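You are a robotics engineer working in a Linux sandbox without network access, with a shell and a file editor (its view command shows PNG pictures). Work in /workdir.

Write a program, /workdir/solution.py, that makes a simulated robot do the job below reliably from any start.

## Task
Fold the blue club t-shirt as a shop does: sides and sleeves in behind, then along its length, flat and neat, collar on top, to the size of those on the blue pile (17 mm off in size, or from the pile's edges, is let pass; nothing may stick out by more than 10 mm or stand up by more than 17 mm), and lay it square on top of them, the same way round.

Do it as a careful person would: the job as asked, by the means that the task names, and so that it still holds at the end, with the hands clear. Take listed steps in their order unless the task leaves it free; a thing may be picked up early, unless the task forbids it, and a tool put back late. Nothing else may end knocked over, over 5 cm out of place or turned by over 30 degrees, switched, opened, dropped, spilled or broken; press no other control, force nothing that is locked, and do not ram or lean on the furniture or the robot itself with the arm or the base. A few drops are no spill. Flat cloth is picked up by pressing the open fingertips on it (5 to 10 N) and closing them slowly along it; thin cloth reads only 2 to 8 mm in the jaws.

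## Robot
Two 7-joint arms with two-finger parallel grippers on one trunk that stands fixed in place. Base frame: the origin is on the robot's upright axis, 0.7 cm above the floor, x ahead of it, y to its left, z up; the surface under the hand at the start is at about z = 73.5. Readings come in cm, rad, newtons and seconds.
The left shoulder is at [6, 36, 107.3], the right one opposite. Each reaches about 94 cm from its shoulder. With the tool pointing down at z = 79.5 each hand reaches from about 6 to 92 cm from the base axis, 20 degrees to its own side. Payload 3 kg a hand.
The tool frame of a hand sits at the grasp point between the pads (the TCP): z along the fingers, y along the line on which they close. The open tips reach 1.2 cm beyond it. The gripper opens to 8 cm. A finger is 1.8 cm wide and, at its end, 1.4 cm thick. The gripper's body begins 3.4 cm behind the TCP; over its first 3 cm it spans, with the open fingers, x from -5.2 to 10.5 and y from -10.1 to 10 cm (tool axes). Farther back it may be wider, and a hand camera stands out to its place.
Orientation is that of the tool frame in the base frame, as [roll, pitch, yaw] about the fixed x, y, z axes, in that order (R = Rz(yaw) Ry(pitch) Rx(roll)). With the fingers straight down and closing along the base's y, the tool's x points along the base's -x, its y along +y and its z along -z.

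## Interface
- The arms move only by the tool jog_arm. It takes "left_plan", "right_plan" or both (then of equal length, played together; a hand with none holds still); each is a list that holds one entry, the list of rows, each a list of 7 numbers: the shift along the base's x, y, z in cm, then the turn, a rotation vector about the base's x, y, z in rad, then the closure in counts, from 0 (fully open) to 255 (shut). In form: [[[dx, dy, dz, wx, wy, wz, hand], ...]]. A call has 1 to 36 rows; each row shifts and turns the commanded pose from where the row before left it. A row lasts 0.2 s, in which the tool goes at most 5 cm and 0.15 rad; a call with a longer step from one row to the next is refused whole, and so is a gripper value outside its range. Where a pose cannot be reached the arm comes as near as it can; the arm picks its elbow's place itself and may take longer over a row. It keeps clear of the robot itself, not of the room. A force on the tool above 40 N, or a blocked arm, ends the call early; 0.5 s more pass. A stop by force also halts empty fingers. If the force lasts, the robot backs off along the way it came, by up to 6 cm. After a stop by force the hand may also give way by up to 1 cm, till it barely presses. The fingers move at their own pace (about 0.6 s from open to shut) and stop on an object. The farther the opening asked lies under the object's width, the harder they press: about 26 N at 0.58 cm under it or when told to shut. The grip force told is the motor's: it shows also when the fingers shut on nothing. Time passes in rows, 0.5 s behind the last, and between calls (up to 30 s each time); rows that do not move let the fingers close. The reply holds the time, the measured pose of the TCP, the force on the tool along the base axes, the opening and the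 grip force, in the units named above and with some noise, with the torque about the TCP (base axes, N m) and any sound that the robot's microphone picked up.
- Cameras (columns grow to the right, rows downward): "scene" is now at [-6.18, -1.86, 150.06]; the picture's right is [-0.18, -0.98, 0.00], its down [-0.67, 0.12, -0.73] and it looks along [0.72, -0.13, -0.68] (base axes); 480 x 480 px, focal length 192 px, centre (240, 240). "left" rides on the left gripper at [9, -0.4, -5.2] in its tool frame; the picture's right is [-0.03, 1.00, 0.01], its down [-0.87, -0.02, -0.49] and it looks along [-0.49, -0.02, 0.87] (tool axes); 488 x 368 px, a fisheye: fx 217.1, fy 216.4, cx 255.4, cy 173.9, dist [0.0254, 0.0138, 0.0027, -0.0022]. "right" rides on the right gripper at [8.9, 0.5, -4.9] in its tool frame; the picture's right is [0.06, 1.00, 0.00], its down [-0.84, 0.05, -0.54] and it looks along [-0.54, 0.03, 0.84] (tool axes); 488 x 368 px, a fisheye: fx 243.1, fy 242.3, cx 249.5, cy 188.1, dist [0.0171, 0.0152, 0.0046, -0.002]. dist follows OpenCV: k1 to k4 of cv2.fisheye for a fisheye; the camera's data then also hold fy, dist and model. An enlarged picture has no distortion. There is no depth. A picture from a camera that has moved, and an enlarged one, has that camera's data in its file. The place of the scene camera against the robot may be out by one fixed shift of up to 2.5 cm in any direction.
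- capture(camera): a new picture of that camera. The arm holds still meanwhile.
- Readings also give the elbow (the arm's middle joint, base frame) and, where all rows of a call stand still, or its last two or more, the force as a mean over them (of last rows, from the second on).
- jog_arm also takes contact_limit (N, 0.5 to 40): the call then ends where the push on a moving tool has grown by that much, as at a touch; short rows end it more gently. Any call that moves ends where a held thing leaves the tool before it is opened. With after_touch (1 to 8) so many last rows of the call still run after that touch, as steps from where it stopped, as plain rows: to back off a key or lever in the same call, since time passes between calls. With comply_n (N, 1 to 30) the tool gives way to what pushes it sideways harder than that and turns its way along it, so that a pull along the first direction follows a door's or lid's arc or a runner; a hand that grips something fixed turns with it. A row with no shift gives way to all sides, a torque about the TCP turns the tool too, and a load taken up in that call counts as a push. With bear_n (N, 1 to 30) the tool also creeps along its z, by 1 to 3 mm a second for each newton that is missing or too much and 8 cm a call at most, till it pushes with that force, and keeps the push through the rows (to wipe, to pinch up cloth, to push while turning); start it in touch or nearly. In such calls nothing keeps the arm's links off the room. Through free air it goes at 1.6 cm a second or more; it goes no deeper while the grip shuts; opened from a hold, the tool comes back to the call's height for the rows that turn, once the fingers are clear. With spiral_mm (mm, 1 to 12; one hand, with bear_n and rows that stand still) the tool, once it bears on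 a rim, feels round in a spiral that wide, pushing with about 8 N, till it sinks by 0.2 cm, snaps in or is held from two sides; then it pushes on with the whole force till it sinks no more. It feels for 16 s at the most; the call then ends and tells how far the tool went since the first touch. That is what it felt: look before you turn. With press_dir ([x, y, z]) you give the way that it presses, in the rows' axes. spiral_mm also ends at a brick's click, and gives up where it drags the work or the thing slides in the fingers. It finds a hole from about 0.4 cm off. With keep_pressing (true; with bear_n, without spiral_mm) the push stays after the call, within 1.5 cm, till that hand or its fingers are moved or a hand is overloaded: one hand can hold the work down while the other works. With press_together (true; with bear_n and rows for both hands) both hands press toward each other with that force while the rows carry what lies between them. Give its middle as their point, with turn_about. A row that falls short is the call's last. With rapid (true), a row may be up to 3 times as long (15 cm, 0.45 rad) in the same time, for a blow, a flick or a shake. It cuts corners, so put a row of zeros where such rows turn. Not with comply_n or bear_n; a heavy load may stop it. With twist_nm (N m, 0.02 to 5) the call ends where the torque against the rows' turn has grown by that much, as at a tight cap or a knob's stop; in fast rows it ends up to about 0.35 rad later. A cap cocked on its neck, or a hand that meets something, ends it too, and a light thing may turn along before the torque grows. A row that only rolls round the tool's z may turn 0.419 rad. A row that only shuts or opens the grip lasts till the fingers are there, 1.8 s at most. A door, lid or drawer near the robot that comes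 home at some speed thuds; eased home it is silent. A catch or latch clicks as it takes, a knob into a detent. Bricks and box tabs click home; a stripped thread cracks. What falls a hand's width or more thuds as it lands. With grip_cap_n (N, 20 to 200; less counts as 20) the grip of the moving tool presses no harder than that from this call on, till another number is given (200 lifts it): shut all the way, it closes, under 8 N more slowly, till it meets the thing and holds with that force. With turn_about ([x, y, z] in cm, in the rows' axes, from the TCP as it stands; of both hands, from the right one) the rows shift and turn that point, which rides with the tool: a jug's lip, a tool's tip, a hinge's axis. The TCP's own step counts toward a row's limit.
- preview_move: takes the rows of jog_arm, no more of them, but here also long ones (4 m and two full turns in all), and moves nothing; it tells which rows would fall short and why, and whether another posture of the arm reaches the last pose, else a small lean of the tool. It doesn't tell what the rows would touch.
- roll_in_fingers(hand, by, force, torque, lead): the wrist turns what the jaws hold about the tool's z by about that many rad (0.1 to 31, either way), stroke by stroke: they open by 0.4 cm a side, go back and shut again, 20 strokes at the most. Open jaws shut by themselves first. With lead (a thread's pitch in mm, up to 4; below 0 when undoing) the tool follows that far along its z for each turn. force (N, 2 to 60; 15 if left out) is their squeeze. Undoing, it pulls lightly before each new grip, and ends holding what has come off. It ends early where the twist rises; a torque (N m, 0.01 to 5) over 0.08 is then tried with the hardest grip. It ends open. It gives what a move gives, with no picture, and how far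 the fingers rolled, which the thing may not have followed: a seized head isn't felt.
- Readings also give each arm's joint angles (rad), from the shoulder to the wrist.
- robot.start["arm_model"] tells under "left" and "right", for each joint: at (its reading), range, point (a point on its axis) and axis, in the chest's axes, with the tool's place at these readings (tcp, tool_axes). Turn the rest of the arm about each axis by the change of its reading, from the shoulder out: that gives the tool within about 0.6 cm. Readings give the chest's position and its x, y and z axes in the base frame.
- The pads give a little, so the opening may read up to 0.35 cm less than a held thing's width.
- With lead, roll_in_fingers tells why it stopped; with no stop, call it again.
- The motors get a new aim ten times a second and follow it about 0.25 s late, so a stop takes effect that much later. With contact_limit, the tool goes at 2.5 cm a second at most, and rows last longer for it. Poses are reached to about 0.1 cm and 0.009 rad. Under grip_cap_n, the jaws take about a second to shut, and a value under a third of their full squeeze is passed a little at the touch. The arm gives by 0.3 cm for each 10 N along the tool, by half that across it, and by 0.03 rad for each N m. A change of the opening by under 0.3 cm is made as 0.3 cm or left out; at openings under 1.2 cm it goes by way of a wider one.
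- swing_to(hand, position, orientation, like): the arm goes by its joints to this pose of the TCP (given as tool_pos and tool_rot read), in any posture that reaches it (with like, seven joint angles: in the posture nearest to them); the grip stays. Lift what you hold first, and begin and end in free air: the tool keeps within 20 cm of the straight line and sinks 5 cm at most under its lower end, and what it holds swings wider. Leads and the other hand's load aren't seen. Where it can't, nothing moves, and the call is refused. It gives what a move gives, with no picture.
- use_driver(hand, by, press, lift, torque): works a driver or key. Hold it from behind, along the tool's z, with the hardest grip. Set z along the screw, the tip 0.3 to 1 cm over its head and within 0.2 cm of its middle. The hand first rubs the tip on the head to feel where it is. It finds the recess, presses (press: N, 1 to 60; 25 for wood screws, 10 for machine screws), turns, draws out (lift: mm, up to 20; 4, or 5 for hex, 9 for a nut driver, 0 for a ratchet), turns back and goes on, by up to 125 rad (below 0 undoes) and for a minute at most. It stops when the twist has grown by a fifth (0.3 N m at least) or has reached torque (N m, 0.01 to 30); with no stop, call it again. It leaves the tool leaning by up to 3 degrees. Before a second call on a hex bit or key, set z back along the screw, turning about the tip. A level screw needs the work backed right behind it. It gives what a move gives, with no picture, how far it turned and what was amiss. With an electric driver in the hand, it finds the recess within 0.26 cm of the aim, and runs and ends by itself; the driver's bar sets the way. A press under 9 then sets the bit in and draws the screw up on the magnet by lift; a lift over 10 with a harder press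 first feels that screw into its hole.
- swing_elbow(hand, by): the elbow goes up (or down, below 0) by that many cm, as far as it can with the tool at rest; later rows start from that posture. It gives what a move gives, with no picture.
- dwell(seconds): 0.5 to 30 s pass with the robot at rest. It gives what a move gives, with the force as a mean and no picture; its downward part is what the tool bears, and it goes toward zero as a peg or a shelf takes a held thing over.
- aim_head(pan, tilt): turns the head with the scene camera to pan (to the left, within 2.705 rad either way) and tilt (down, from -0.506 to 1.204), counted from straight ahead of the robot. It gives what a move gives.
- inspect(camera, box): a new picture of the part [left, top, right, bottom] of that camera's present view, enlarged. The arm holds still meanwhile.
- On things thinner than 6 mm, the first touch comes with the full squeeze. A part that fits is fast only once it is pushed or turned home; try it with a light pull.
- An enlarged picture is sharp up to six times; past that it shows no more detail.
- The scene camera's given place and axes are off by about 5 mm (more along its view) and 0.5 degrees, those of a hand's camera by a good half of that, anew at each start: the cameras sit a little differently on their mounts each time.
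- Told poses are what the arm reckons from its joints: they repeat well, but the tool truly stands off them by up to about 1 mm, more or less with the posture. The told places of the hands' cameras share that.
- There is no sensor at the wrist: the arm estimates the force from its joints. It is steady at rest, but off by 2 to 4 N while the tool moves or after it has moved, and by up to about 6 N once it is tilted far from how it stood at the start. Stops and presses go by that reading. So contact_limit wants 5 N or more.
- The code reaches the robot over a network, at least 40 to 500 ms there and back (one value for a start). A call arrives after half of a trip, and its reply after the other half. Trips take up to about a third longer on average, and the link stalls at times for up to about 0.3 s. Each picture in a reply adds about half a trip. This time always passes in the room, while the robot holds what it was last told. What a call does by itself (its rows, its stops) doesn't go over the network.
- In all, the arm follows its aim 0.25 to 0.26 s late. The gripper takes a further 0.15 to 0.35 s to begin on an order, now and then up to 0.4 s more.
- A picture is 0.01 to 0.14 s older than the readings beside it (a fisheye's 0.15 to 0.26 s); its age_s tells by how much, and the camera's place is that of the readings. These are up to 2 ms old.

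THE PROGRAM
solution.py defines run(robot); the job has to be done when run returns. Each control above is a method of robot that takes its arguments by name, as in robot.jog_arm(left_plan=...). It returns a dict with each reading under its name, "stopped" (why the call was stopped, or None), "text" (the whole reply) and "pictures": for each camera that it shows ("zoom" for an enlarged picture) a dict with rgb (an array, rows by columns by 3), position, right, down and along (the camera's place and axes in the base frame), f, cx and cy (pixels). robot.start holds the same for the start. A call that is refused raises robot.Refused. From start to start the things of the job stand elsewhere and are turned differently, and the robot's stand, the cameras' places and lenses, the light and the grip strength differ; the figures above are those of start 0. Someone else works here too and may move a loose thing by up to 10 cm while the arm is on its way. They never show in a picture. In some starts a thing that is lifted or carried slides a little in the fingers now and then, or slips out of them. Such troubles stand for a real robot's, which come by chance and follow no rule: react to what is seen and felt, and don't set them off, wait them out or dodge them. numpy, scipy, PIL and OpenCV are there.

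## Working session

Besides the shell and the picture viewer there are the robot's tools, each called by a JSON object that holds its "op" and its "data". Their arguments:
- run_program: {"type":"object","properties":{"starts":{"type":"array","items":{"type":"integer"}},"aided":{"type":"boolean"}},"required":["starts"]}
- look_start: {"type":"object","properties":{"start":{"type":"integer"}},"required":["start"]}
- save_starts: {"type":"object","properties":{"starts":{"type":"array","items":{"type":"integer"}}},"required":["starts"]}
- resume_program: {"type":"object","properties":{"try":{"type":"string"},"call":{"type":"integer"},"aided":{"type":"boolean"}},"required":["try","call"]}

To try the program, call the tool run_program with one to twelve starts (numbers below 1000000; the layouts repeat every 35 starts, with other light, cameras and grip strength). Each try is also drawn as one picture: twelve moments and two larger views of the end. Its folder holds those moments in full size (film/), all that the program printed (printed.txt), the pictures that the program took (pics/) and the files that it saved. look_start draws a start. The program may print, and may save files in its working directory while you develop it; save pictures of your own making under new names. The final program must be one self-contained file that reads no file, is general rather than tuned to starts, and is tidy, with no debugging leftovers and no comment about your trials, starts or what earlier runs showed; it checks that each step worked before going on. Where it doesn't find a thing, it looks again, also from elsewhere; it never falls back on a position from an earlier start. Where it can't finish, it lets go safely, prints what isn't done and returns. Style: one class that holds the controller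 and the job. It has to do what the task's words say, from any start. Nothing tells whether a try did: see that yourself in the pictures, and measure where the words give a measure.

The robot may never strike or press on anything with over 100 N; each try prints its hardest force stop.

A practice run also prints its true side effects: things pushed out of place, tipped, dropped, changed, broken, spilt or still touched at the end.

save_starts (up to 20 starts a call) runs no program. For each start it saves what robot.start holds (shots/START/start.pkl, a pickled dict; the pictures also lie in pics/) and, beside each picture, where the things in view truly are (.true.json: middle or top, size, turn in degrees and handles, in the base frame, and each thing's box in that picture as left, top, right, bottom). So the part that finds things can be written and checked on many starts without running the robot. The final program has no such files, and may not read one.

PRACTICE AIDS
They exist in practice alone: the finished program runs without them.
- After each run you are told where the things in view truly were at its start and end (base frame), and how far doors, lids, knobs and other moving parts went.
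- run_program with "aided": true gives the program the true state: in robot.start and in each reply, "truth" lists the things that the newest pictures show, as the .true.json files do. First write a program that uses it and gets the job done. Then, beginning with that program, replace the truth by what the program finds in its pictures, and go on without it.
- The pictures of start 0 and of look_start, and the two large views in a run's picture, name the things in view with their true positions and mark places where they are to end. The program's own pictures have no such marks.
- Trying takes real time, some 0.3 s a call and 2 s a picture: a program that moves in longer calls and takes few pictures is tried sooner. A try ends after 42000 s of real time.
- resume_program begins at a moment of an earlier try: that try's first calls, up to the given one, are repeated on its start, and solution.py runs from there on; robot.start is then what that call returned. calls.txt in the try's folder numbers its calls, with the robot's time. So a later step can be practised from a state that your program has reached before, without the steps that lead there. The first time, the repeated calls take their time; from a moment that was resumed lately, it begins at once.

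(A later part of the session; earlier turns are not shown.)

```bash
cd /workdir && sed -n 1,560p dev/main.py
```

```text
"""Folds the club t-shirt as a shop does and lays it on the pile.

Lengths are in cm and angles in rad. A pose is [x, y, height over the table,
yaw, lean x, lean y], where the lean is the way the fingers point off the
vertical. On a piece of cloth, v runs from its near end along it, u to its left.
"""
from contextlib import suppress
from itertools import cycle
from types import SimpleNamespace

import cv2
import numpy as np
from scipy import ndimage, stats
from scipy.spatial.transform import Rotation

HANDS = ("left", "right")
SIDE = {"left": 1, "right": -1}
OTHER = {"left": "right", "right": "left"}
SHOULDER = {hand: np.array([6.0, 36.0 * SIDE[hand], 107.3]) for hand in HANDS}
FINGERS_DOWN = Rotation.from_matrix(np.diag([-1.0, 1.0, -1.0]))
FINGER_TIP = 1.2                    # beyond the TCP
WRIST_BACK, WRIST_OFFSET = 20.7, 8.8
WRIST_NEAREST, WRIST_FARTHEST = 24.5, 70.8
WRIST_RANGE = 2.7                   # of the yaw, either way
EASY_REACH = 77.0                   # how far ahead both hands still work upright
ROUGH_TABLE_Z = 73.5
MOST_ROWS = 36                      # in one call

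SCALE = 5                           # pixels per cm in the plan views
PLAN_CORNER = np.array([10.0, -80.0])
PLAN = PLAN_CORNER + np.dstack(np.meshgrid(np.arange(105 * SCALE), np.arange(160 * SCALE))) / SCALE

# The rough cut of the shirt as u, v: hem, armpit, cuff, sleeve's tip, shoulder, collar, neck.
HALF_CUT = np.array([[15.5, 0], [15.5, 25], [19, 24.5], [24, 33], [15, 39.5], [5, 43.5], [0, 42.4]])
CUT = np.vstack([HALF_CUT, HALF_CUT[::-1] * [-1, 1]])
CORNERS = {"hem": CUT[[0, -1]], "sleeves": CUT[[3, -4]]}

TOLERANCE = 1.7                     # in size, and from the pile's edges
NARROWER = np.array([0.2, 2.4])     # than the pile, at the sleeves and at the hem
FOLD_LOSS = np.array([1.8, 0.7])    # width that the bend and the pinch take up there
PILE_SWAY = 1.1                     # how far the soft pile gives before a shirt slides on it


def unit(vector):
    return np.asarray(vector, float) / (np.linalg.norm(vector) + 1e-12)


def heading(angle):
    return np.array([np.cos(angle), np.sin(angle)])


def bearing(vector):
    return np.arctan2(vector[1], vector[0])


def left_of(vector):
    return np.array([-vector[1], vector[0]])


def wrap(angle):
    return (angle + np.pi) % (2 * np.pi) - np.pi


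def disc(radius):
    return cv2.getStructuringElement(cv2.MORPH_ELLIPSE, (2 * round(radius * SCALE) + 1,) * 2)


class ShirtFolder:
    """The controller and the job. A step that has not worked raises RuntimeError."""

    def __init__(self, robot):
        self.robot = robot
        self.state = dict(robot.start)
        self.closure = {hand: 0 for hand in HANDS}
        self.table = ROUGH_TABLE_Z
        self.ahead = None           # square to the table's near edge
        self.near = None            # the near edge, along `ahead`
        self.mat = None             # where the free table ends on the left
        self.origin = None          # where the middle of the spread shirt's hem belongs
        self.pile = None
        self.shirt_at = None
        self.misses = 0             # pinches in a row that caught nothing

    # ------------------------------------------------------------------ motion

    def call(self, name, **arguments):
        try:
            reply = getattr(self.robot, name)(**arguments)
        except self.robot.Refused as refusal:
            raise RuntimeError(f"{name} was refused: {refusal}") from refusal
        self.state.update(reply)
        return reply

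    def tool(self, hand):
        return (np.array(self.state[f"{hand}_tool_pos"], float),
                Rotation.from_euler("xyz", self.state[f"{hand}_tool_rot"]))

    @staticmethod
    def easy_yaw(hand, xy):
        """The yaw in the middle of the wrist's range."""
        return bearing(np.asarray(xy)[:2] - SHOULDER[hand][:2]) - SIDE[hand] * np.pi / 4

    def pose(self, hand, xy, height, camera, lean=(0, 0)):
        """The pose with the hand's camera on the side `camera`, as far as the wrist turns."""
        middle = self.easy_yaw(hand, xy)
        yaw = middle + np.clip(wrap(bearing(camera) + np.pi - middle), -WRIST_RANGE, WRIST_RANGE)
        return np.array([*xy, height, yaw, *lean], float)

    def now(self, hand):
        position, rotation = self.tool(hand)
        fingers = rotation.apply([0, 0, 1])
        lean = unit(fingers[:2]) * np.arccos(np.clip(-fingers[2], -1, 1))
        camera = (Rotation.from_rotvec([lean[1], -lean[0], 0]).inv() * rotation).apply([1, 0, 0])
        model = self.state["arm_model"][hand]
        wrist = self.state[f"{hand}_joint angles"][6] - np.mean(model["range"][6])
        rough = self.easy_yaw(hand, position) + SIDE[hand] * wrist
        yaw = rough + wrap(bearing(-camera) - rough)
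        return np.array([*position[:2], position[2] - self.table, yaw, *lean])

    @staticmethod
    def rotation(pose):
        return (Rotation.from_rotvec([pose[5], -pose[4], 0])
                * Rotation.from_rotvec([0, 0, pose[3]]) * FINGERS_DOWN)

    def stretch(self, hand, pose):
        """How far the wrist is from the shoulder."""
        fingers = self.rotation(pose).apply([0, 0, 1])
        wrist = pose[:3] + [0, 0, self.table] - WRIST_BACK * fingers - SHOULDER[hand]
        return np.hypot(wrist @ fingers, np.linalg.norm(np.cross(wrist, fingers)) - WRIST_OFFSET)

    def reaches(self, hand, pose):
        return WRIST_NEAREST < self.stretch(hand, pose) < WRIST_FARTHEST

    def leant(self, hand, pose, way=None):
        """The pose, leaning as much as the reach demands: along the arm, unless a way is given."""
        way = unit(pose[:2] - SHOULDER[hand][:2]) if way is None else way
        for extra in np.arange(0, 0.86, 0.02) * np.sign(self.stretch(hand, pose) - WRIST_NEAREST):
            leaning = pose + [0, 0, 0, 0, *(extra * way)]
            if self.reaches(hand, leaning):
                break
        return leaning

    def frame(self, hand, pose):
        """The position and the rotation that stand for a pose."""
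        pose = self.leant(hand, pose)
        return pose[:3] + [0, 0, self.table], self.rotation(pose)

    def grip(self, hand, xy, camera):
        """A pose on flat cloth. It leans only about the closing line, so that both tips touch."""
        pose = self.pose(hand, xy, 1.8, camera)
        if self.reaches(hand, pose):
            return pose
        outward = bearing(xy - SHOULDER[hand][:2])
        for freedom in (0.8, 0.5, 0.25, 0):
            way = heading(outward + np.clip(wrap(bearing(camera) - outward), -freedom, freedom))
            pose = self.leant(hand, self.pose(hand, xy, 1.8, way), way)
            if np.linalg.norm(pose[4:]) < 0.4:
                break
        return pose

    def rows(self, waypoints, step, coarseness=1):
        """The rows that take the hands through waypoints, each a dict of poses by hand."""
        hands = list(waypoints[0])
        last = {hand: self.now(hand) for hand in hands}
        frames = [[self.tool(hand) for hand in hands]]
        for goal in waypoints:
            change = {hand: goal[hand] - last[hand] for hand in hands}
            parts = self.parts(change.values(), step * coarseness, 0.14 * coarseness)
            frames += [[self.frame(hand, last[hand] + change[hand] * (part + 1) / parts)
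                        for hand in hands] for part in range(parts)]
            last = goal
        rows = {hand: [] for hand in hands}
        for before, after in zip(frames, frames[1:]):
            change = [np.r_[b[0] - a[0], (b[1] * a[1].inv()).as_rotvec()]
                      for a, b in zip(before, after)]
            parts = self.parts(change, 4.99 * coarseness, 0.149 * coarseness)
            for hand, shift in zip(hands, change):
                rows[hand] += [[*(shift / parts), self.closure[hand]]] * parts
        return rows

    @staticmethod
    def plans(rows, first=0):
        return {f"{hand}_plan": [np.array(plan[first:first + MOST_ROWS], float).tolist()]
                for hand, plan in rows.items()}

    def feasible(self, *waypoints):
        """Whether the arms would get through the waypoints without falling short."""
        reply = self.call("preview_move", **self.plans(self.rows(waypoints, 4.8, 6)))
        return "fall short" not in reply["text"]

    def move(self, *waypoints, step=4.8, **options):
        """Takes the hands through waypoints, and tells whether a touch ended the move."""
        holding = [hand for hand in HANDS if self.holds(hand)]
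        stopped = self.play(self.rows(waypoints, step), **options)
        if not all(self.holds(hand) for hand in holding):
            raise RuntimeError("the cloth slipped out of the fingers")
        if stopped and "contact_limit" not in options:
            raise RuntimeError(f"the arm was stopped: {stopped}")
        return stopped

    @staticmethod
    def parts(changes, step, turn):
        """Into how many rows these changes of pose have to be cut."""
        return int(np.ceil(max(max(np.linalg.norm(change[:3]) / step,
                                   np.linalg.norm(change[3:]) / turn, 1) for change in changes)))

    def play(self, rows, **options):
        """Sends rows to the arms, and tells why they were stopped, if they were."""
        for first in range(0, len(next(iter(rows.values()))), MOST_ROWS):
            reply = self.call("jog_arm", **self.plans(rows, first), **options)
            if "out of reach" in reply["text"]:
                raise RuntimeError("a pose was out of reach")
            if reply["stopped"]:
                return reply["stopped"]
        return None

    def set_opening(self, hands, opening):
        """Sets the opening for the rows that follow."""
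        for hand in hands:
            self.closure[hand] = round(255 * (1 - opening / 8))

    def stand(self, hands, rows=1, **options):
        return self.play({hand: [[0] * 6 + [self.closure[hand]]] * rows for hand in hands}, **options)

    def holds(self, hand):
        return self.closure[hand] == 255 and self.state[f"{hand}_gripper_width"] > 0.08

    def spot(self, ahead, left):
        """A place in the working area."""
        return self.origin + ahead * self.ahead + left * left_of(self.ahead)

    def rest_pose(self, hand):
        """Out of the other hand's way; on the right no farther out than the pile."""
        leftward = left_of(self.ahead)
        ahead = (SHOULDER[hand][:2] - self.origin) @ self.ahead + 52
        side = 36 if hand == "left" else max(-36, (self.pile.centre - self.origin) @ leftward + 3)
        return self.pose(hand, self.spot(ahead, side), 30, SIDE[hand] * leftward)

    def rest(self, hands=HANDS):
        self.travel({hand: self.rest_pose(hand) for hand in hands})

    def travel(self, goal):
        """Takes empty hands through free air, with a second try in a better posture."""
        try:
            self.move(goal)
        except RuntimeError:
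            self.raise_elbows(goal)
            self.move(goal)
        self.raise_elbows(goal)

    def raise_elbows(self, hands):
        """Brings arms that have drifted sideways back upright, clear of the wall and each other."""
        for hand in hands:
            position, rotation = self.tool(hand)
            wrist = position - WRIST_BACK * rotation.apply([0, 0, 1]) - SHOULDER[hand]
            elbow = self.state[f"{hand}_elbow"] - SHOULDER[hand]
            joints = np.array(self.state[f"{hand}_joint angles"])
            if np.abs(joints[[2, 4]]).max() > 1.3 or abs(elbow[:2] @ left_of(unit(wrist[:2]))) > 10:
                joints[[0, 1, 2, 4]] = -SIDE[hand] * bearing(wrist), joints[1] * np.cos(joints[2]), 0, 0
                with suppress(RuntimeError):
                    self.call("swing_to", hand=hand, position=position.tolist(), like=joints.tolist(),
                              orientation=list(self.state[f"{hand}_tool_rot"]))

    @staticmethod
    def raised(poses, *heights):
        """The poses higher up: all by one height, or each by its own."""
        return {hand: pose + [0, 0, by, 0, 0, 0] for (hand, pose), by in zip(poses.items(), cycle(heights))}

    def lifted(self, by, hands=HANDS):
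        return self.raised({hand: self.now(hand) for hand in hands}, by)

    def press(self, grips, opening, view, force):
        """Sets the fingertips on the cloth at the given poses, if it still lies as in `view`."""
        self.set_opening(grips, opening)
        if view is not None:
            self.move(self.raised(grips, 9, 4))
            hand = next(iter(grips))
            close = self.plan_view(self.picture(hand))
            around = close.seen & (np.linalg.norm(PLAN - grips[hand][:2], axis=2) < 6)
            if np.mean(close.cloth[around] != view.cloth[around]) > 0.25:
                raise RuntimeError("the shirt was moved")
        self.move(self.raised(grips, 9, 4), *(self.raised(grips, by) for by in (2, 0.7, 0)))
        self.stand(grips, rows=5, bear_n=force)

    def pinch(self, grips, opening, view=None, force=6, **while_closing):
        self.press(grips, opening, view, force)
        self.set_opening(grips, 0)
        for _ in range(3):
            if not self.stand(grips, **while_closing):
                break
        if not all(self.holds(hand) for hand in grips):
            self.misses += 1
            self.release(grips, opening, rise=5)
            raise RuntimeError("the pinch caught no cloth")
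        self.misses = 0

    def inset(self, usual):
        """How far inside the outline to pinch: deeper after a miss."""
        return usual + 0.6 * (self.misses % 4)

    def release(self, hands, opening=3.3, drift=(0, 0), rise=8.5):
        """Opens the fingers and draws them up out of the cloth."""
        self.set_opening(hands, opening)
        self.stand(hands)
        with suppress(RuntimeError):
            self.move({hand: self.now(hand) + [*drift, 4, 0, 0, 0] for hand in hands},
                      {hand: self.now(hand) + [*drift, rise, 0, 0, 0] for hand in hands})

    def let_go(self):
        """Lowers whatever is still held onto the working area and frees the hands."""
        holding = [hand for hand in HANDS if self.holds(hand)]
        idle = [hand for hand in HANDS if hand not in holding[-1:]]
        self.release(idle)
        self.rest(idle)
        for hand in holding[-1:]:
            pose = self.now(hand)
            self.move({hand: np.r_[self.spot(20, 0), max(pose[2], 8), pose[3], 0, 0]},
                      {hand: np.r_[self.spot(20, 12 * SIDE[hand]), 5, pose[3], 0, 0]})
            self.release([hand])
            self.rest([hand])

    # ------------------------------------------------------------------ vision

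    def picture(self, camera):
        """A new picture, with each pixel's blueness against the grey of the room."""
        shot = dict(self.call("capture", camera=camera)["pictures"][camera])
        colour = cv2.GaussianBlur(shot["rgb"].astype(np.float32), (0, 0), 0.7) + 6
        blueness = np.log(colour[..., 2] / colour[..., 0])
        lit = colour.sum(axis=2) > 50
        greyish = lit & (blueness < np.percentile(blueness[lit], 25) + 0.3)
        shot["blueness"] = np.where(lit, blueness - np.median(blueness[greyish]), 0)
        shot["brightness"] = np.log(colour.sum(axis=2))
        if camera in HANDS:
            shot["gripper"] = (*self.tool(camera), self.state[f"{camera}_gripper_width"])
        return shot

    @staticmethod
    def segment(shot, points):
        """What a picture shows on a grid of points in space."""
        rays = points - shot["position"]
        x, y, z = (rays @ shot[axis] for axis in ("right", "down", "along"))
        if shot.get("model") == "fisheye":
            radius = np.hypot(x, y) + 1e-9
            angle = np.arctan2(radius, z)
            gain = angle * np.polyval([*shot["dist"][::-1], 1], angle ** 2) / radius
        else:
            gain = 1 / np.maximum(z, 1e-3)
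        column = (shot["cx"] + shot["f"] * x * gain).astype(np.float32)
        row = (shot["cy"] + shot.get("fy", shot["f"]) * y * gain).astype(np.float32)
        rows, columns = shot["blueness"].shape
        seen = (z > 0) & (column > 0) & (column < columns - 1) & (row > 0) & (row < rows - 1)
        if "gripper" in shot:
            position, rotation, opening = shot["gripper"]
            eye, ways = rotation.inv().apply(shot["position"] - position), rays @ rotation.as_matrix()
            at_fingers = eye + ways * (eye[0] - 1) / np.maximum(-ways[..., :1], 1e-3)
            in_gap = np.abs(at_fingers[..., 1]) < 0.4 * opening - 0.5
            seen &= at_fingers[..., 2] > np.where(in_gap, -1.2, 1.6)
        blueness = cv2.remap(shot["blueness"], column, row, cv2.INTER_LINEAR) * seen
        blue = cv2.morphologyEx(np.uint8(blueness > 0.36), cv2.MORPH_CLOSE, disc(0.6))
        cloth = ndimage.binary_fill_holes(blue)
        emblem = cv2.morphologyEx(np.uint8(cloth & (blueness < 0.12)), cv2.MORPH_OPEN, disc(0.4))
        return SimpleNamespace(seen=seen, blueness=blueness, cloth=cloth, emblem=emblem > 0,
                               brightness=cv2.remap(shot["brightness"], column, row, cv2.INTER_LINEAR))

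    def plan_view(self, shot, height=0.4):
        """The picture as a plan of what lies at this height over the free table."""
        view = self.segment(shot, np.dstack([PLAN, np.full(PLAN.shape[:2], self.table + height)]))
        if self.mat is not None:
            view.cloth &= PLAN @ left_of(self.ahead) < self.mat
            view.emblem &= view.cloth
        return view

    def picture_from_above(self, xy, height=41, aside=0):
        """A picture by the right hand's camera from above a place, or from this far to its left."""
        camera = heading(bearing(xy - SHOULDER["right"][:2]) - 0.6)
        goal = {"right": self.pose("right", xy - 6.3 * camera + [0, aside], height, camera, 0.4 * camera)}
        if self.origin is not None:
            goal["left"] = self.rest_pose("left")
        self.travel(goal)
        return self.picture("right")

    @staticmethod
    def patches(mask, least):
        """The connected parts of a mask with at least this area, the largest first."""
        labels, _ = ndimage.label(mask)
        areas = np.bincount(labels.ravel())[1:] / SCALE ** 2
        return [labels == index + 1 for index in np.argsort(-areas) if areas[index] >= least]

    @staticmethod
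    def tips(mask, radius, bluntest=0.4):
        """The corners of an outline, the sharpest first, each with its outward direction."""
        outline = max(cv2.findContours(mask.astype(np.uint8), cv2.RETR_EXTERNAL,
                                       cv2.CHAIN_APPROX_NONE)[0], key=len)[:, 0]
        fill = cv2.filter2D(mask.astype(np.float32), -1, disc(radius) / disc(radius).sum())
        fill = fill[outline[:, 1], outline[:, 0]]
        inside, found = PLAN[mask], []
        for index in np.argsort(fill):
            point = PLAN_CORNER + outline[index] / SCALE
            if found and fill[index] > bluntest:
                break
            if all(np.linalg.norm(point - tip.point) > 4 for tip in found):
                around = inside[np.linalg.norm(inside - point, axis=1) < radius]
                found.append(SimpleNamespace(point=point, out=unit(point - around.mean(axis=0))))
        return found

    @staticmethod
    def sample(mask, points):
        column, row = np.moveaxis((points - PLAN_CORNER) * SCALE, -1, 0)
        return ndimage.map_coordinates(mask.astype(np.float32), [row, column], order=0)

    def borders(self, mask, centre, axis, stations):
        """How far the cloth goes to the left and to the right of stations on a line."""
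        ticks = np.arange(0, 32, 0.1)
        reaches = []
        for side in (1, -1):
            cloth = self.sample(mask, centre + np.asarray(stations, float)[:, None, None] * axis
                                + side * ticks[:, None] * left_of(axis))
            reaches.append(np.cumprod(cloth, axis=1).sum(axis=1) * 0.1 - 0.05)
        return dict(zip(HANDS, reaches))

    def measure(self, mask, centre, axis):
        """Place, direction and size of a piece of cloth whose sides are straight up to the armpits."""
        for _ in range(3):
            back, front = self.borders(mask, centre, left_of(axis), np.linspace(-6, 6, 25)).values()
            back, front = np.median(back), np.percentile(front, 90)
            stations = np.linspace(2 - back, min(front - 3.5, 23 - back), 40)
            left, right = self.borders(mask, centre, axis, stations).values()
            slope = stats.theilslopes((left - right) / 2, stations)[0]
            offset = np.median((left - right) / 2 - slope * stations)
            centre = centre + offset * left_of(axis)
            axis = unit(axis + slope * left_of(axis))
            centre = centre + (front - back) / 2 * axis
        length = back + front
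        return SimpleNamespace(mask=mask, centre=centre, axis=axis, foot=centre - length / 2 * axis,
                               length=length, width=np.median(left + right),
                               middle=PLAN[mask].mean(axis=0))

    @staticmethod
    def place(piece, u, v):
        return piece.foot + u * left_of(piece.axis) + v * piece.axis

    def ends(self, piece, stations):
        """v of the near and of the far outline of a piece at these u."""
        back, front = self.borders(piece.mask, piece.centre, left_of(piece.axis), stations).values()
        return piece.length / 2 - back, piece.length / 2 + front

    @staticmethod
    def extreme(piece, u, v, inset=0.0):
        """The piece's outermost point in the direction (u, v), moved inward by `inset`."""
        way = unit(u * left_of(piece.axis) + v * piece.axis)
        points = PLAN[piece.mask]
        return points[points @ way > (points @ way).max() - 0.2].mean(axis=0) - inset * way

    # ---------------------------------------------------------------- the room

    def survey(self):
        """Finds the table's height and edges, the pile and the shirt, and a place to work."""
        self.call("aim_head", pan=0.0, tilt=0.8)
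        for x, lean in ((47, -0.25), (47, -0.5), (58, -0.35)):
            self.move({hand: self.pose(hand, [x, 23 * SIDE[hand]], 33, [-1, 0], [lean, 0])
                       for hand in HANDS})
            shots = [self.picture(camera) for camera in ("right", "left", "scene")]
            if self.find_edges(shots):
                break
        else:
            raise RuntimeError("the table's edges were not found")
        self.touch_table(shots)
        self.find_edges(shots)
        self.find_pile(shots)
        self.choose_origin()
        self.shirt_at = self.spot(20, 0)

    def choose_origin(self):
        """Puts the working area before the robot, between the mat and the pile."""
        pile, leftward = self.pile, left_of(self.ahead)
        pile_edge = pile.centre @ leftward + (abs(pile.axis @ leftward) * pile.length
                                              + abs(pile.axis @ self.ahead) * pile.width) / 2
        before_robot = -max(self.near + 21, 58) * self.ahead[1]
        side = min(max(min(before_robot, self.mat - 31), pile_edge + 28), self.mat - 28)
        hem = max(self.near + 1.5, (38.5 - side * leftward[0]) / self.ahead[0])
        self.origin = hem * self.ahead + side * leftward

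    def find_edges(self, shots):
        """Finds the table's wooden edges: the near one, and the one beside the mat on the left."""
        blueness = np.full(PLAN.shape[:2], np.nan)
        for shot in shots:
            view = self.plan_view(shot, 0)
            own_side = np.abs(PLAN[..., 1] - shot["position"][1]) < shot["position"][2] - self.table
            blueness = np.where(np.isnan(blueness) & view.seen & own_side, view.blueness, blueness)
        wood = PLAN[(blueness < -0.2) & (np.abs(PLAN[..., 1]) < 45)]
        best = 0
        for angle in np.radians(np.arange(-25, 25, 0.25)):
            offsets = wood @ heading(angle)
            counts = np.convolve(np.histogram(offsets, 300, (15, 75))[0], np.ones(4), "same")
            if counts.max() > best:
                best, self.ahead = counts.max(), heading(angle)
                band = np.abs(offsets - 15 - 0.2 * counts.argmax()) < 2
                self.near = np.percentile(offsets[band], 90)
        if best < 25 * SCALE:
            return False
        along, across = PLAN @ self.ahead - self.near, PLAN @ left_of(self.ahead)
        top = (along > 2) & (along < 18) & ~np.isnan(blueness)
        wooden, across = blueness[top] < -0.17, across[top]
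        for border in np.arange(0, 62, 0.5):
            strip = np.abs(across - border) < 0.5
            if strip.any() and wooden[strip].mean() > 0.6:
                self.mat = border - 0.5
                return True
        return False

    def touch_table(self, shots):
        """Feels the table's height with the left hand, on a bare spot."""
        cloth = np.any([self.plan_view(shot).cloth for shot in shots], axis=0)
        along, across = PLAN @ self.ahead, PLAN @ left_of(self.ahead)
        room = np.minimum(ndimage.distance_transform_edt(~cloth) / SCALE, self.mat + 4 - across)
        room[(np.abs(along - max(self.near + 7, 46)) > 3) | (np.abs(PLAN[..., 1] - 22) > 14)] = 0
        spot = PLAN[np.unravel_index(room.argmax(), room.shape)]
        over, low, under = ({"left": self.pose("left", spot, height, [-1, 0])}
                            for height in (30, 4.8, -2))
        self.move(over, low)
        if not self.move(under, step=0.14, contact_limit=6):
            raise RuntimeError("the table was not felt")
        self.table = self.tool("left")[0][2] - FINGER_TIP
        self.move(over, {"left": self.pose("left", [56, 46], 30, [0, 1])})

    def emblems(self, view):
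        """The printed fishes in a view: each one's middle and the way to its collar."""
        found = []
        for patch in self.patches(view.emblem, 12):
            centre = PLAN[patch].mean(axis=0)
            spread, axes = np.linalg.eigh(np.cov(PLAN[patch].T))
            if spread[1] > 16 or not 2 < spread[1] / spread[0] < 12:
                continue
            axis = axes[:, 0]
            v, u = (PLAN - centre) @ axis, (PLAN - centre) @ left_of(axis)
            beside = (np.abs(u) < 4) & (np.abs(v) > 2.8) & (np.abs(v) < 7)
            if view.cloth[beside].mean() > 0.95:
                lettering_ahead = (view.blueness[beside & (v > 0)].mean()
                                   < view.blueness[beside & (v < 0)].mean())
                found.append((centre, -axis if lettering_ahead else axis))
        return found

    def emblem_near(self, shot, height, place):
        return min(self.emblems(self.plan_view(shot, height)), default=None,
                   key=lambda emblem: np.linalg.norm(emblem[0] - place))

    def find_pile(self, shots):
        """Finds the pile by its emblem, and its height by the emblem's parallax."""
        views = [self.plan_view(shot, 4) for shot in shots]
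        guesses = [centre for view in views for centre, _ in self.emblems(view)]
        guesses += sorted((PLAN[patch].mean(axis=0) for view in views
                           for patch in self.patches(view.cloth, 40)), key=lambda place: place[1])
        for guess in guesses:
            eyes, seen = [], []
            for height, aside in ((36, 0), (28, 18), (28, 0)):
                shot = self.picture_from_above(guess, height, aside)
                emblem = self.emblem_near(shot, 4, guess)
                if emblem is None:
                    break
                guess = emblem[0]
```

```bash
cd /workdir && sed -n 561,860p dev/main.py
```

```text
                eyes, seen = eyes[-1:] + [shot["position"]], seen[-1:] + [guess]
            if emblem is None:
                continue
            slopes = [(eye[:2] - at) / (eye[2] - self.table - 4) for eye, at in zip(eyes, seen)]
            closing = slopes[0] - slopes[1]
            height = 4 + (seen[1] - seen[0]) @ closing / (closing @ closing)
            self.pile = self.folded_shirt(shot, height, guess)
            if self.pile is not None:
                return
        raise RuntimeError("the pile was not found")

    def folded_shirt(self, shot, height, near):
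        """Measures the folded shirt whose emblem lies at this height, nearest to a place."""
        found = self.emblem_near(shot, height, near)
        if found is None:
            return None
        emblem, axis = found
        piece = self.measure(self.plan_view(shot, height - 0.7).cloth, emblem, axis)
        piece.emblem, piece.emblem_axis, piece.height = emblem, axis, height
        return piece if 12 < piece.width < 24 and 16 < piece.length < 30 else None

    def look_at_pile(self):
        """Measures the pile anew, as it may have been moved."""
        for height in (28, 38, 28):
            above = self.pile.centre
            pile = self.folded_shirt(self.picture_from_above(above, height), self.pile.height, above)
            if pile is not None:
                self.pile = pile
                self.choose_origin()
                if np.linalg.norm(pile.centre - above) < 3:
                    return
        raise RuntimeError("the pile was not found again")

    def shirt_in(self, view):
        """The largest piece of cloth that is not the pile, or None."""
        offsets = PLAN - self.pile.centre
        on_pile = ((np.abs(offsets @ self.pile.axis) < self.pile.length / 2 + 1.5)
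                   & (np.abs(offsets @ left_of(self.pile.axis)) < self.pile.width / 2 + 1.5))
        beyond_pile = offsets @ left_of(self.ahead) < 0
        return next(iter(self.patches(view.cloth & ~on_pile & ~beyond_pile, 120)), None)

    def look_at_shirt(self, height=0.4):
        """A plan view from above the shirt, and the shirt's measures in it."""
        for _ in range(4):
            shot = self.picture_from_above(self.shirt_at - 3.5 * self.ahead)
            emblem = self.emblem_near(shot, self.pile.height, self.pile.emblem)
            if emblem is not None and 2.5 < np.linalg.norm(emblem[0] - self.pile.emblem) < 15:
                self.look_at_pile()
            view = self.plan_view(shot, height)
            mask = self.shirt_in(view)
            if mask is None:
                mask = self.shirt_in(self.plan_view(self.picture("scene")))
                self.shirt_at = self.spot(20, 0) if mask is None else PLAN[mask].mean(axis=0)
                continue
            above, self.shirt_at = self.shirt_at, PLAN[mask].mean(axis=0)
            whole = view.seen[ndimage.binary_dilation(mask, iterations=2)].all()
            if np.linalg.norm(self.shirt_at - above) < (8 if whole else 2):
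                return view, self.measure(mask, self.shirt_at, self.ahead)
        raise RuntimeError("the shirt was not found")

    # --------------------------------------------------------------- spreading

    def recognise(self, shirt):
        """Fits the cut, folded once across the table, to the outline.

        Gives how well it fits, the way from hem to collar, and the corners that lie open.
        """
        size, middle = 72, np.array([0, 21])
        row, column = np.mgrid[:size + 16, :size + 16] - (size + 16) / 2
        frames = [np.array([left_of(axis), axis]) for axis in
                  (heading(bearing(self.ahead) + turn) for turn in np.linspace(-0.3, 0.3, 5))]
        outlines = [self.sample(shirt.mask, shirt.middle + np.dstack([column, row]) @ frame)
                    for frame in frames]
        best = SimpleNamespace(match=0)
        for angle in np.linspace(0, 2 * np.pi, 60, endpoint=False):
            turn = np.array([heading(angle), left_of(heading(angle))])
            whole = cv2.fillPoly(np.zeros((4 * size,) * 2, np.float32),
                                 [np.int32(4 * ((CUT - middle) @ turn + size / 2))], 1)[::4, ::4]
            for crease in range(0, 29, 2):
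                line = size // 2 + crease
                folded = whole * (np.arange(size) < line)[:, None]
                flap = slice(2 * line - size, line)
                folded[flap] = np.maximum(folded[flap], whole[:line - 1:-1])
                for frame, outline in zip(frames, outlines):
                    _, shared, _, at = cv2.minMaxLoc(cv2.matchTemplate(outline, folded, cv2.TM_CCORR))
                    match = shared / (outline.sum() + folded.sum() - shared)
                    if match > best.match:
                        best = SimpleNamespace(match=match, turn=turn, crease=crease, frame=frame,
                                               shift=np.array(at) - 8, axis=turn[1] @ frame)
        tips = self.tips(shirt.mask, 4)
        for name, corners in CORNERS.items():
            corners = (corners - middle) @ best.turn
            corners[:, 1] = best.crease - np.abs(best.crease - corners[:, 1])
            found = []
            for corner in shirt.middle + (corners + best.shift) @ best.frame:
                tip = min(tips, key=lambda tip: np.linalg.norm(tip.point - corner))
                if best.match > 0.8 and np.linalg.norm(tip.point - corner) < 6:
                    found.append(tip)
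            setattr(best, name, sorted(found, key=lambda tip: -tip.point @ left_of(self.ahead)))
        return best

    def body_is_flat(self, shirt):
        """Whether the body is straight and at its full length, with the hem's corners out."""
        sides = self.borders(shirt.mask, shirt.foot, shirt.axis, np.linspace(4, 20, 17))
        missing = [(self.place(shirt, side * shirt.width / 2, 0) - self.extreme(shirt, side, -1))
                   @ unit(side * left_of(shirt.axis) - shirt.axis) for side in (1, -1)]
        drops = shirt.length - self.ends(shirt, [13, -13])[1]
        return (1.265 < shirt.length / shirt.width < 1.46 and shirt.length > 40
                and all(np.abs(side - shirt.width / 2).max() < 1.3 for side in sides.values())
                and max(missing) < 2 and drops.min() > 1.5 and drops.max() < 5.5
                and shirt.foot @ self.ahead > self.near - 1)

    def sleeve_reach(self, shirt, side):
        """How far a sleeve's tip is out, in lengths of the shirt; 0.8 is all the way."""
        tip = self.extreme(shirt, side, 0.3) - shirt.foot
        return (side * tip @ left_of(shirt.axis) + 0.3 * tip @ shirt.axis) / shirt.length

    def offset(self, shirt):
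        """How far the chest lies to the left of the working area's middle."""
        return (self.place(shirt, 0, 30) - self.origin) @ left_of(self.ahead)

    def spread(self):
        """Works the shirt from any state till it lies flat on its face, hem toward the robot."""
        picker, unrolled = "left", 0
        for _ in range(30):
            try:
                holding = [hand for hand in HANDS if self.holds(hand)]
                if holding:
                    picker = holding[-1]
                    self.draw_out(picker)
                    self.pinch_far_corner(picker)
                    self.lay_hanging_side_out()
                view, shirt = self.look_at_shirt()
                sleeves = [self.sleeve_reach(shirt, side) for side in (1, -1)]
                face_up = (view.emblem & shirt.mask).sum() > 8 * SCALE ** 2
                if not self.is_unfolded(shirt):
                    self.unfold(view, shirt, OTHER[picker])
                elif face_up and shirt.foot @ self.ahead > self.near:
                    self.flip(view, shirt)
                elif self.offset(shirt) > 6:
                    self.slide(view, shirt, -1)
                elif face_up or not self.body_is_flat(shirt):
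                    unrolled = 0
                    self.lay_by_shoulders(view, shirt)
                elif min(sleeves) < 0.775 and sum(sleeves) > unrolled + 0.02:
                    self.slide(view, shirt, min(12, self.mat - 18 - self.origin @ left_of(self.ahead)))
                    unrolled = sum(sleeves)
                elif not -5 < self.offset(shirt) < 2.5:
                    self.slide(view, shirt, -1)
                else:
                    return view, shirt
            except RuntimeError as setback:
                print(f"Spreading goes on after a setback: {setback}.")
                holding = [hand for hand in HANDS if self.holds(hand)]
                self.release([hand for hand in HANDS if hand not in holding[-1:]])
        raise RuntimeError("the shirt could not be spread out")

    def is_unfolded(self, shirt):
        """Whether the outline is that of the cut, collar away; the hem may hang over the edge."""
        corners = np.array([self.place(shirt, u, v + shirt.length - CUT[:, 1].max()) for u, v in CUT])
        cut = cv2.fillPoly(np.zeros(PLAN.shape[:2]), [np.int32((corners - PLAN_CORNER) * SCALE)], 1) > 0
        on_table = PLAN @ self.ahead > self.near
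        return (cut & shirt.mask)[on_table].sum() > 0.82 * (cut | shirt.mask)[on_table].sum()

    def unfold(self, view, shirt, hand):
        """Takes up the hem if it lies open, else the sleeves, else one corner with `hand`."""
        fit = self.recognise(shirt)
        if self.take_corners(view, fit.hem, 0):
            self.lay_by_hem(self.span())
        elif self.take_corners(view, fit.sleeves, np.pi / 2):
            self.lay_hanging_side_out()
        elif shirt.mask.sum() > 600 * SCALE ** 2:
            self.pick(view, shirt, hand, lambda point: -point @ self.ahead)
        else:
            self.pick(view, shirt, hand,
                      lambda point: np.mean(np.linalg.norm(PLAN[shirt.mask] - point, axis=1) > 11))

    def take_corners(self, view, tips, splay):
        """Pinches a left and a right corner, and tells whether the arms could get there.

        `splay` is how far the cameras turn outward from the robot's side.
        """
        if self.misses > 1 or len(tips) < 2 or np.linalg.norm(tips[0].point - tips[1].point) < 20:
            return False
        back = bearing(left_of(tips[0].point - tips[1].point))
        grips = {hand: self.grip(hand, tip.point - self.inset(1.6) * tip.out, heading(back - SIDE[hand] * splay))
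                 for hand, tip in zip(HANDS, tips)}
        if not (all(self.in_reach(hand, grip[:2]) for hand, grip in grips.items())
                and self.feasible(self.on_own_sides(grips), grips, self.raised(grips, 12))):
            return False
        self.move(self.on_own_sides(grips))
        self.pinch(grips, 3.3, view)
        return True

    def in_reach(self, hand, point):
        return np.linalg.norm(point - SHOULDER[hand][:2]) < 85.5 and point @ self.ahead > self.near + 0.5

    def pick(self, view, shirt, hand, merit):
        """Takes the tip with the greatest merit that is in reach, with `hand` if it can."""
        for tip in sorted(self.tips(shirt.mask, 6), key=lambda tip: -merit(tip.point)):
            point = tip.point - self.inset(1.8) * tip.out
            for taker in (hand, OTHER[hand]):
                if self.in_reach(taker, point):
                    self.rest([OTHER[taker]])
                    self.pinch({taker: self.grip(taker, point, tip.out) + [0, 0, 0.3, 0, 0, 0]}, 5, view)
                    return
        raise RuntimeError("no part of the shirt is in reach")

    def pair(self, ahead, height, span, camera, left=0):
        """Both hands side by side, no farther ahead than they reach.

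        `camera` is how far their cameras turn outward from ahead.
        """
        poses = {hand: self.pose(hand, self.spot(ahead, left + SIDE[hand] * span / 2), height,
                                 heading(bearing(self.ahead) + SIDE[hand] * camera)) for hand in HANDS}
        while not all(self.reaches(hand, self.leant(hand, pose)) for hand, pose in poses.items()):
            for pose in poses.values():
                pose[:2] -= 0.2 * self.ahead
        return poses

    def span(self):
        return np.linalg.norm(self.tool("left")[0] - self.tool("right")[0])

    def draw_out(self, hand):
        """Lets the shirt hang from one hand, then trails its lowest corners out on the table."""
        other, side = OTHER[hand], SIDE[hand]
        outward = side * left_of(self.ahead)
        away = self.rest_pose(other)
        watching = self.pose(other, self.spot(16, -10 * side), 24, -outward)

        def holding(left, height):
            return self.pose(hand, self.spot(16, left * side), height, outward)

        start = self.now(hand)
        start[2] = max(start[2], 18)
        self.move({hand: start, other: away}, {hand: holding(-12, 54), other: away})
        self.move({hand: holding(-5, 48), other: away}, {hand: holding(10, 37), other: away},
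                  {hand: holding(30, 22), other: watching})

    def pinch_far_corner(self, hand):
        """The free hand takes one of the farthest trailing corners.

        Behind a sleeve trail a corner of the hem and, away from the robot, the other sleeve.
        """
        other, held = OTHER[hand], self.now(hand)[:2]
        mask = self.shirt_in(self.plan_view(self.picture(other), 0.7))
        if mask is None:
            raise RuntimeError("the trailing shirt was not seen")
        trail = -SIDE[hand] * left_of(self.ahead)
        tips = [tip for tip in self.tips(mask, 3, 0.44)
                if (tip.point - held) @ trail > 18 and self.in_reach(other, tip.point)]
        if not tips:
            raise RuntimeError("no trailing corner was seen")
        reach = max(np.linalg.norm(tip.point - held) for tip in tips)
        tip = max((tip for tip in tips if np.linalg.norm(tip.point - held) > reach - 5.5),
                  key=lambda tip: tip.point @ self.ahead)
        self.pinch({other: self.grip(other, tip.point - self.inset(1.1) * tip.out, tip.out + trail)}, 3.5)

    def lay_hanging_side_out(self):
        """Lets the shirt hang from both hands and lays its lower side toward the robot."""
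        span = self.span() - 0.5
        self.move(self.lifted(5), *(self.pair(ahead, height, span, np.pi / 2) for ahead, height
                                    in ((14, 42), (-2, 41), (8, 34), (35, 14), (33, 4))))
        self.release(HANDS)
        self.shirt_at = self.spot(22, 0)

    def hem_corner(self, shirt, side, inset):
        """A place to pinch at a corner of the hem, on the table even if the hem overhangs."""
        corner = self.extreme(shirt, side, -1, self.inset(inset))
        return corner + max(0, self.near + 0.8 - corner @ self.ahead) * shirt.axis

    def flip(self, view, shirt):
        """Takes each corner of the hem with the other side's hand, which turns the shirt over."""
        first, second = HANDS if self.origin[1] < 0 else HANDS[::-1]
        side = SIDE[first]
        outward = side * left_of(shirt.axis)
        self.rest([second])
        self.pinch({first: self.grip(first, self.hem_corner(shirt, -side, 1.6), shirt.axis)}, 3.3, view)
        self.move(self.lifted(5, [first]),
                  {first: self.pose(first, self.place(shirt, 0, 6), 17, shirt.axis)},
                  {first: self.pose(first, self.place(shirt, 22 * side, 14), 9, shirt.axis + outward,
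                                    -0.3 * (shirt.axis + outward))}, step=4)
        self.pinch({second: self.grip(second, self.hem_corner(shirt, side, 1.6), -shirt.axis - outward)}, 3.3)
        self.lay_by_hem(shirt.width - 4)

    def lay_by_hem(self, span):
        """Lets the shirt hang from the corners of its hem and lays it down with the collar away."""
        end = min(3, EASY_REACH - 37 - self.origin @ self.ahead)
        self.move(self.lifted(5), self.pair(20, 36, span, np.pi),
                  self.pair(end + 45, 45, span, np.pi))
        self.move(*(self.pair(end + ahead, height, span, np.pi) for ahead, height
                    in ((44, 42.5), (38, 39), (23, 24), (8, 8), (0, 2.2))), step=4)
        self.release(HANDS)
        self.shirt_at = self.spot(end + 22, 0)

    def lay_by_shoulders(self, view, shirt):
        """Hangs the shirt from its shoulders and draws it flat onto the table, hem first."""
        half = 0.43 * shirt.width
        tops = dict(zip(HANDS, self.ends(shirt, [half, -half])[1]))
        points = {hand: self.place(shirt, SIDE[hand] * half, tops[hand] - self.inset(1.3)) for hand in HANDS}
```

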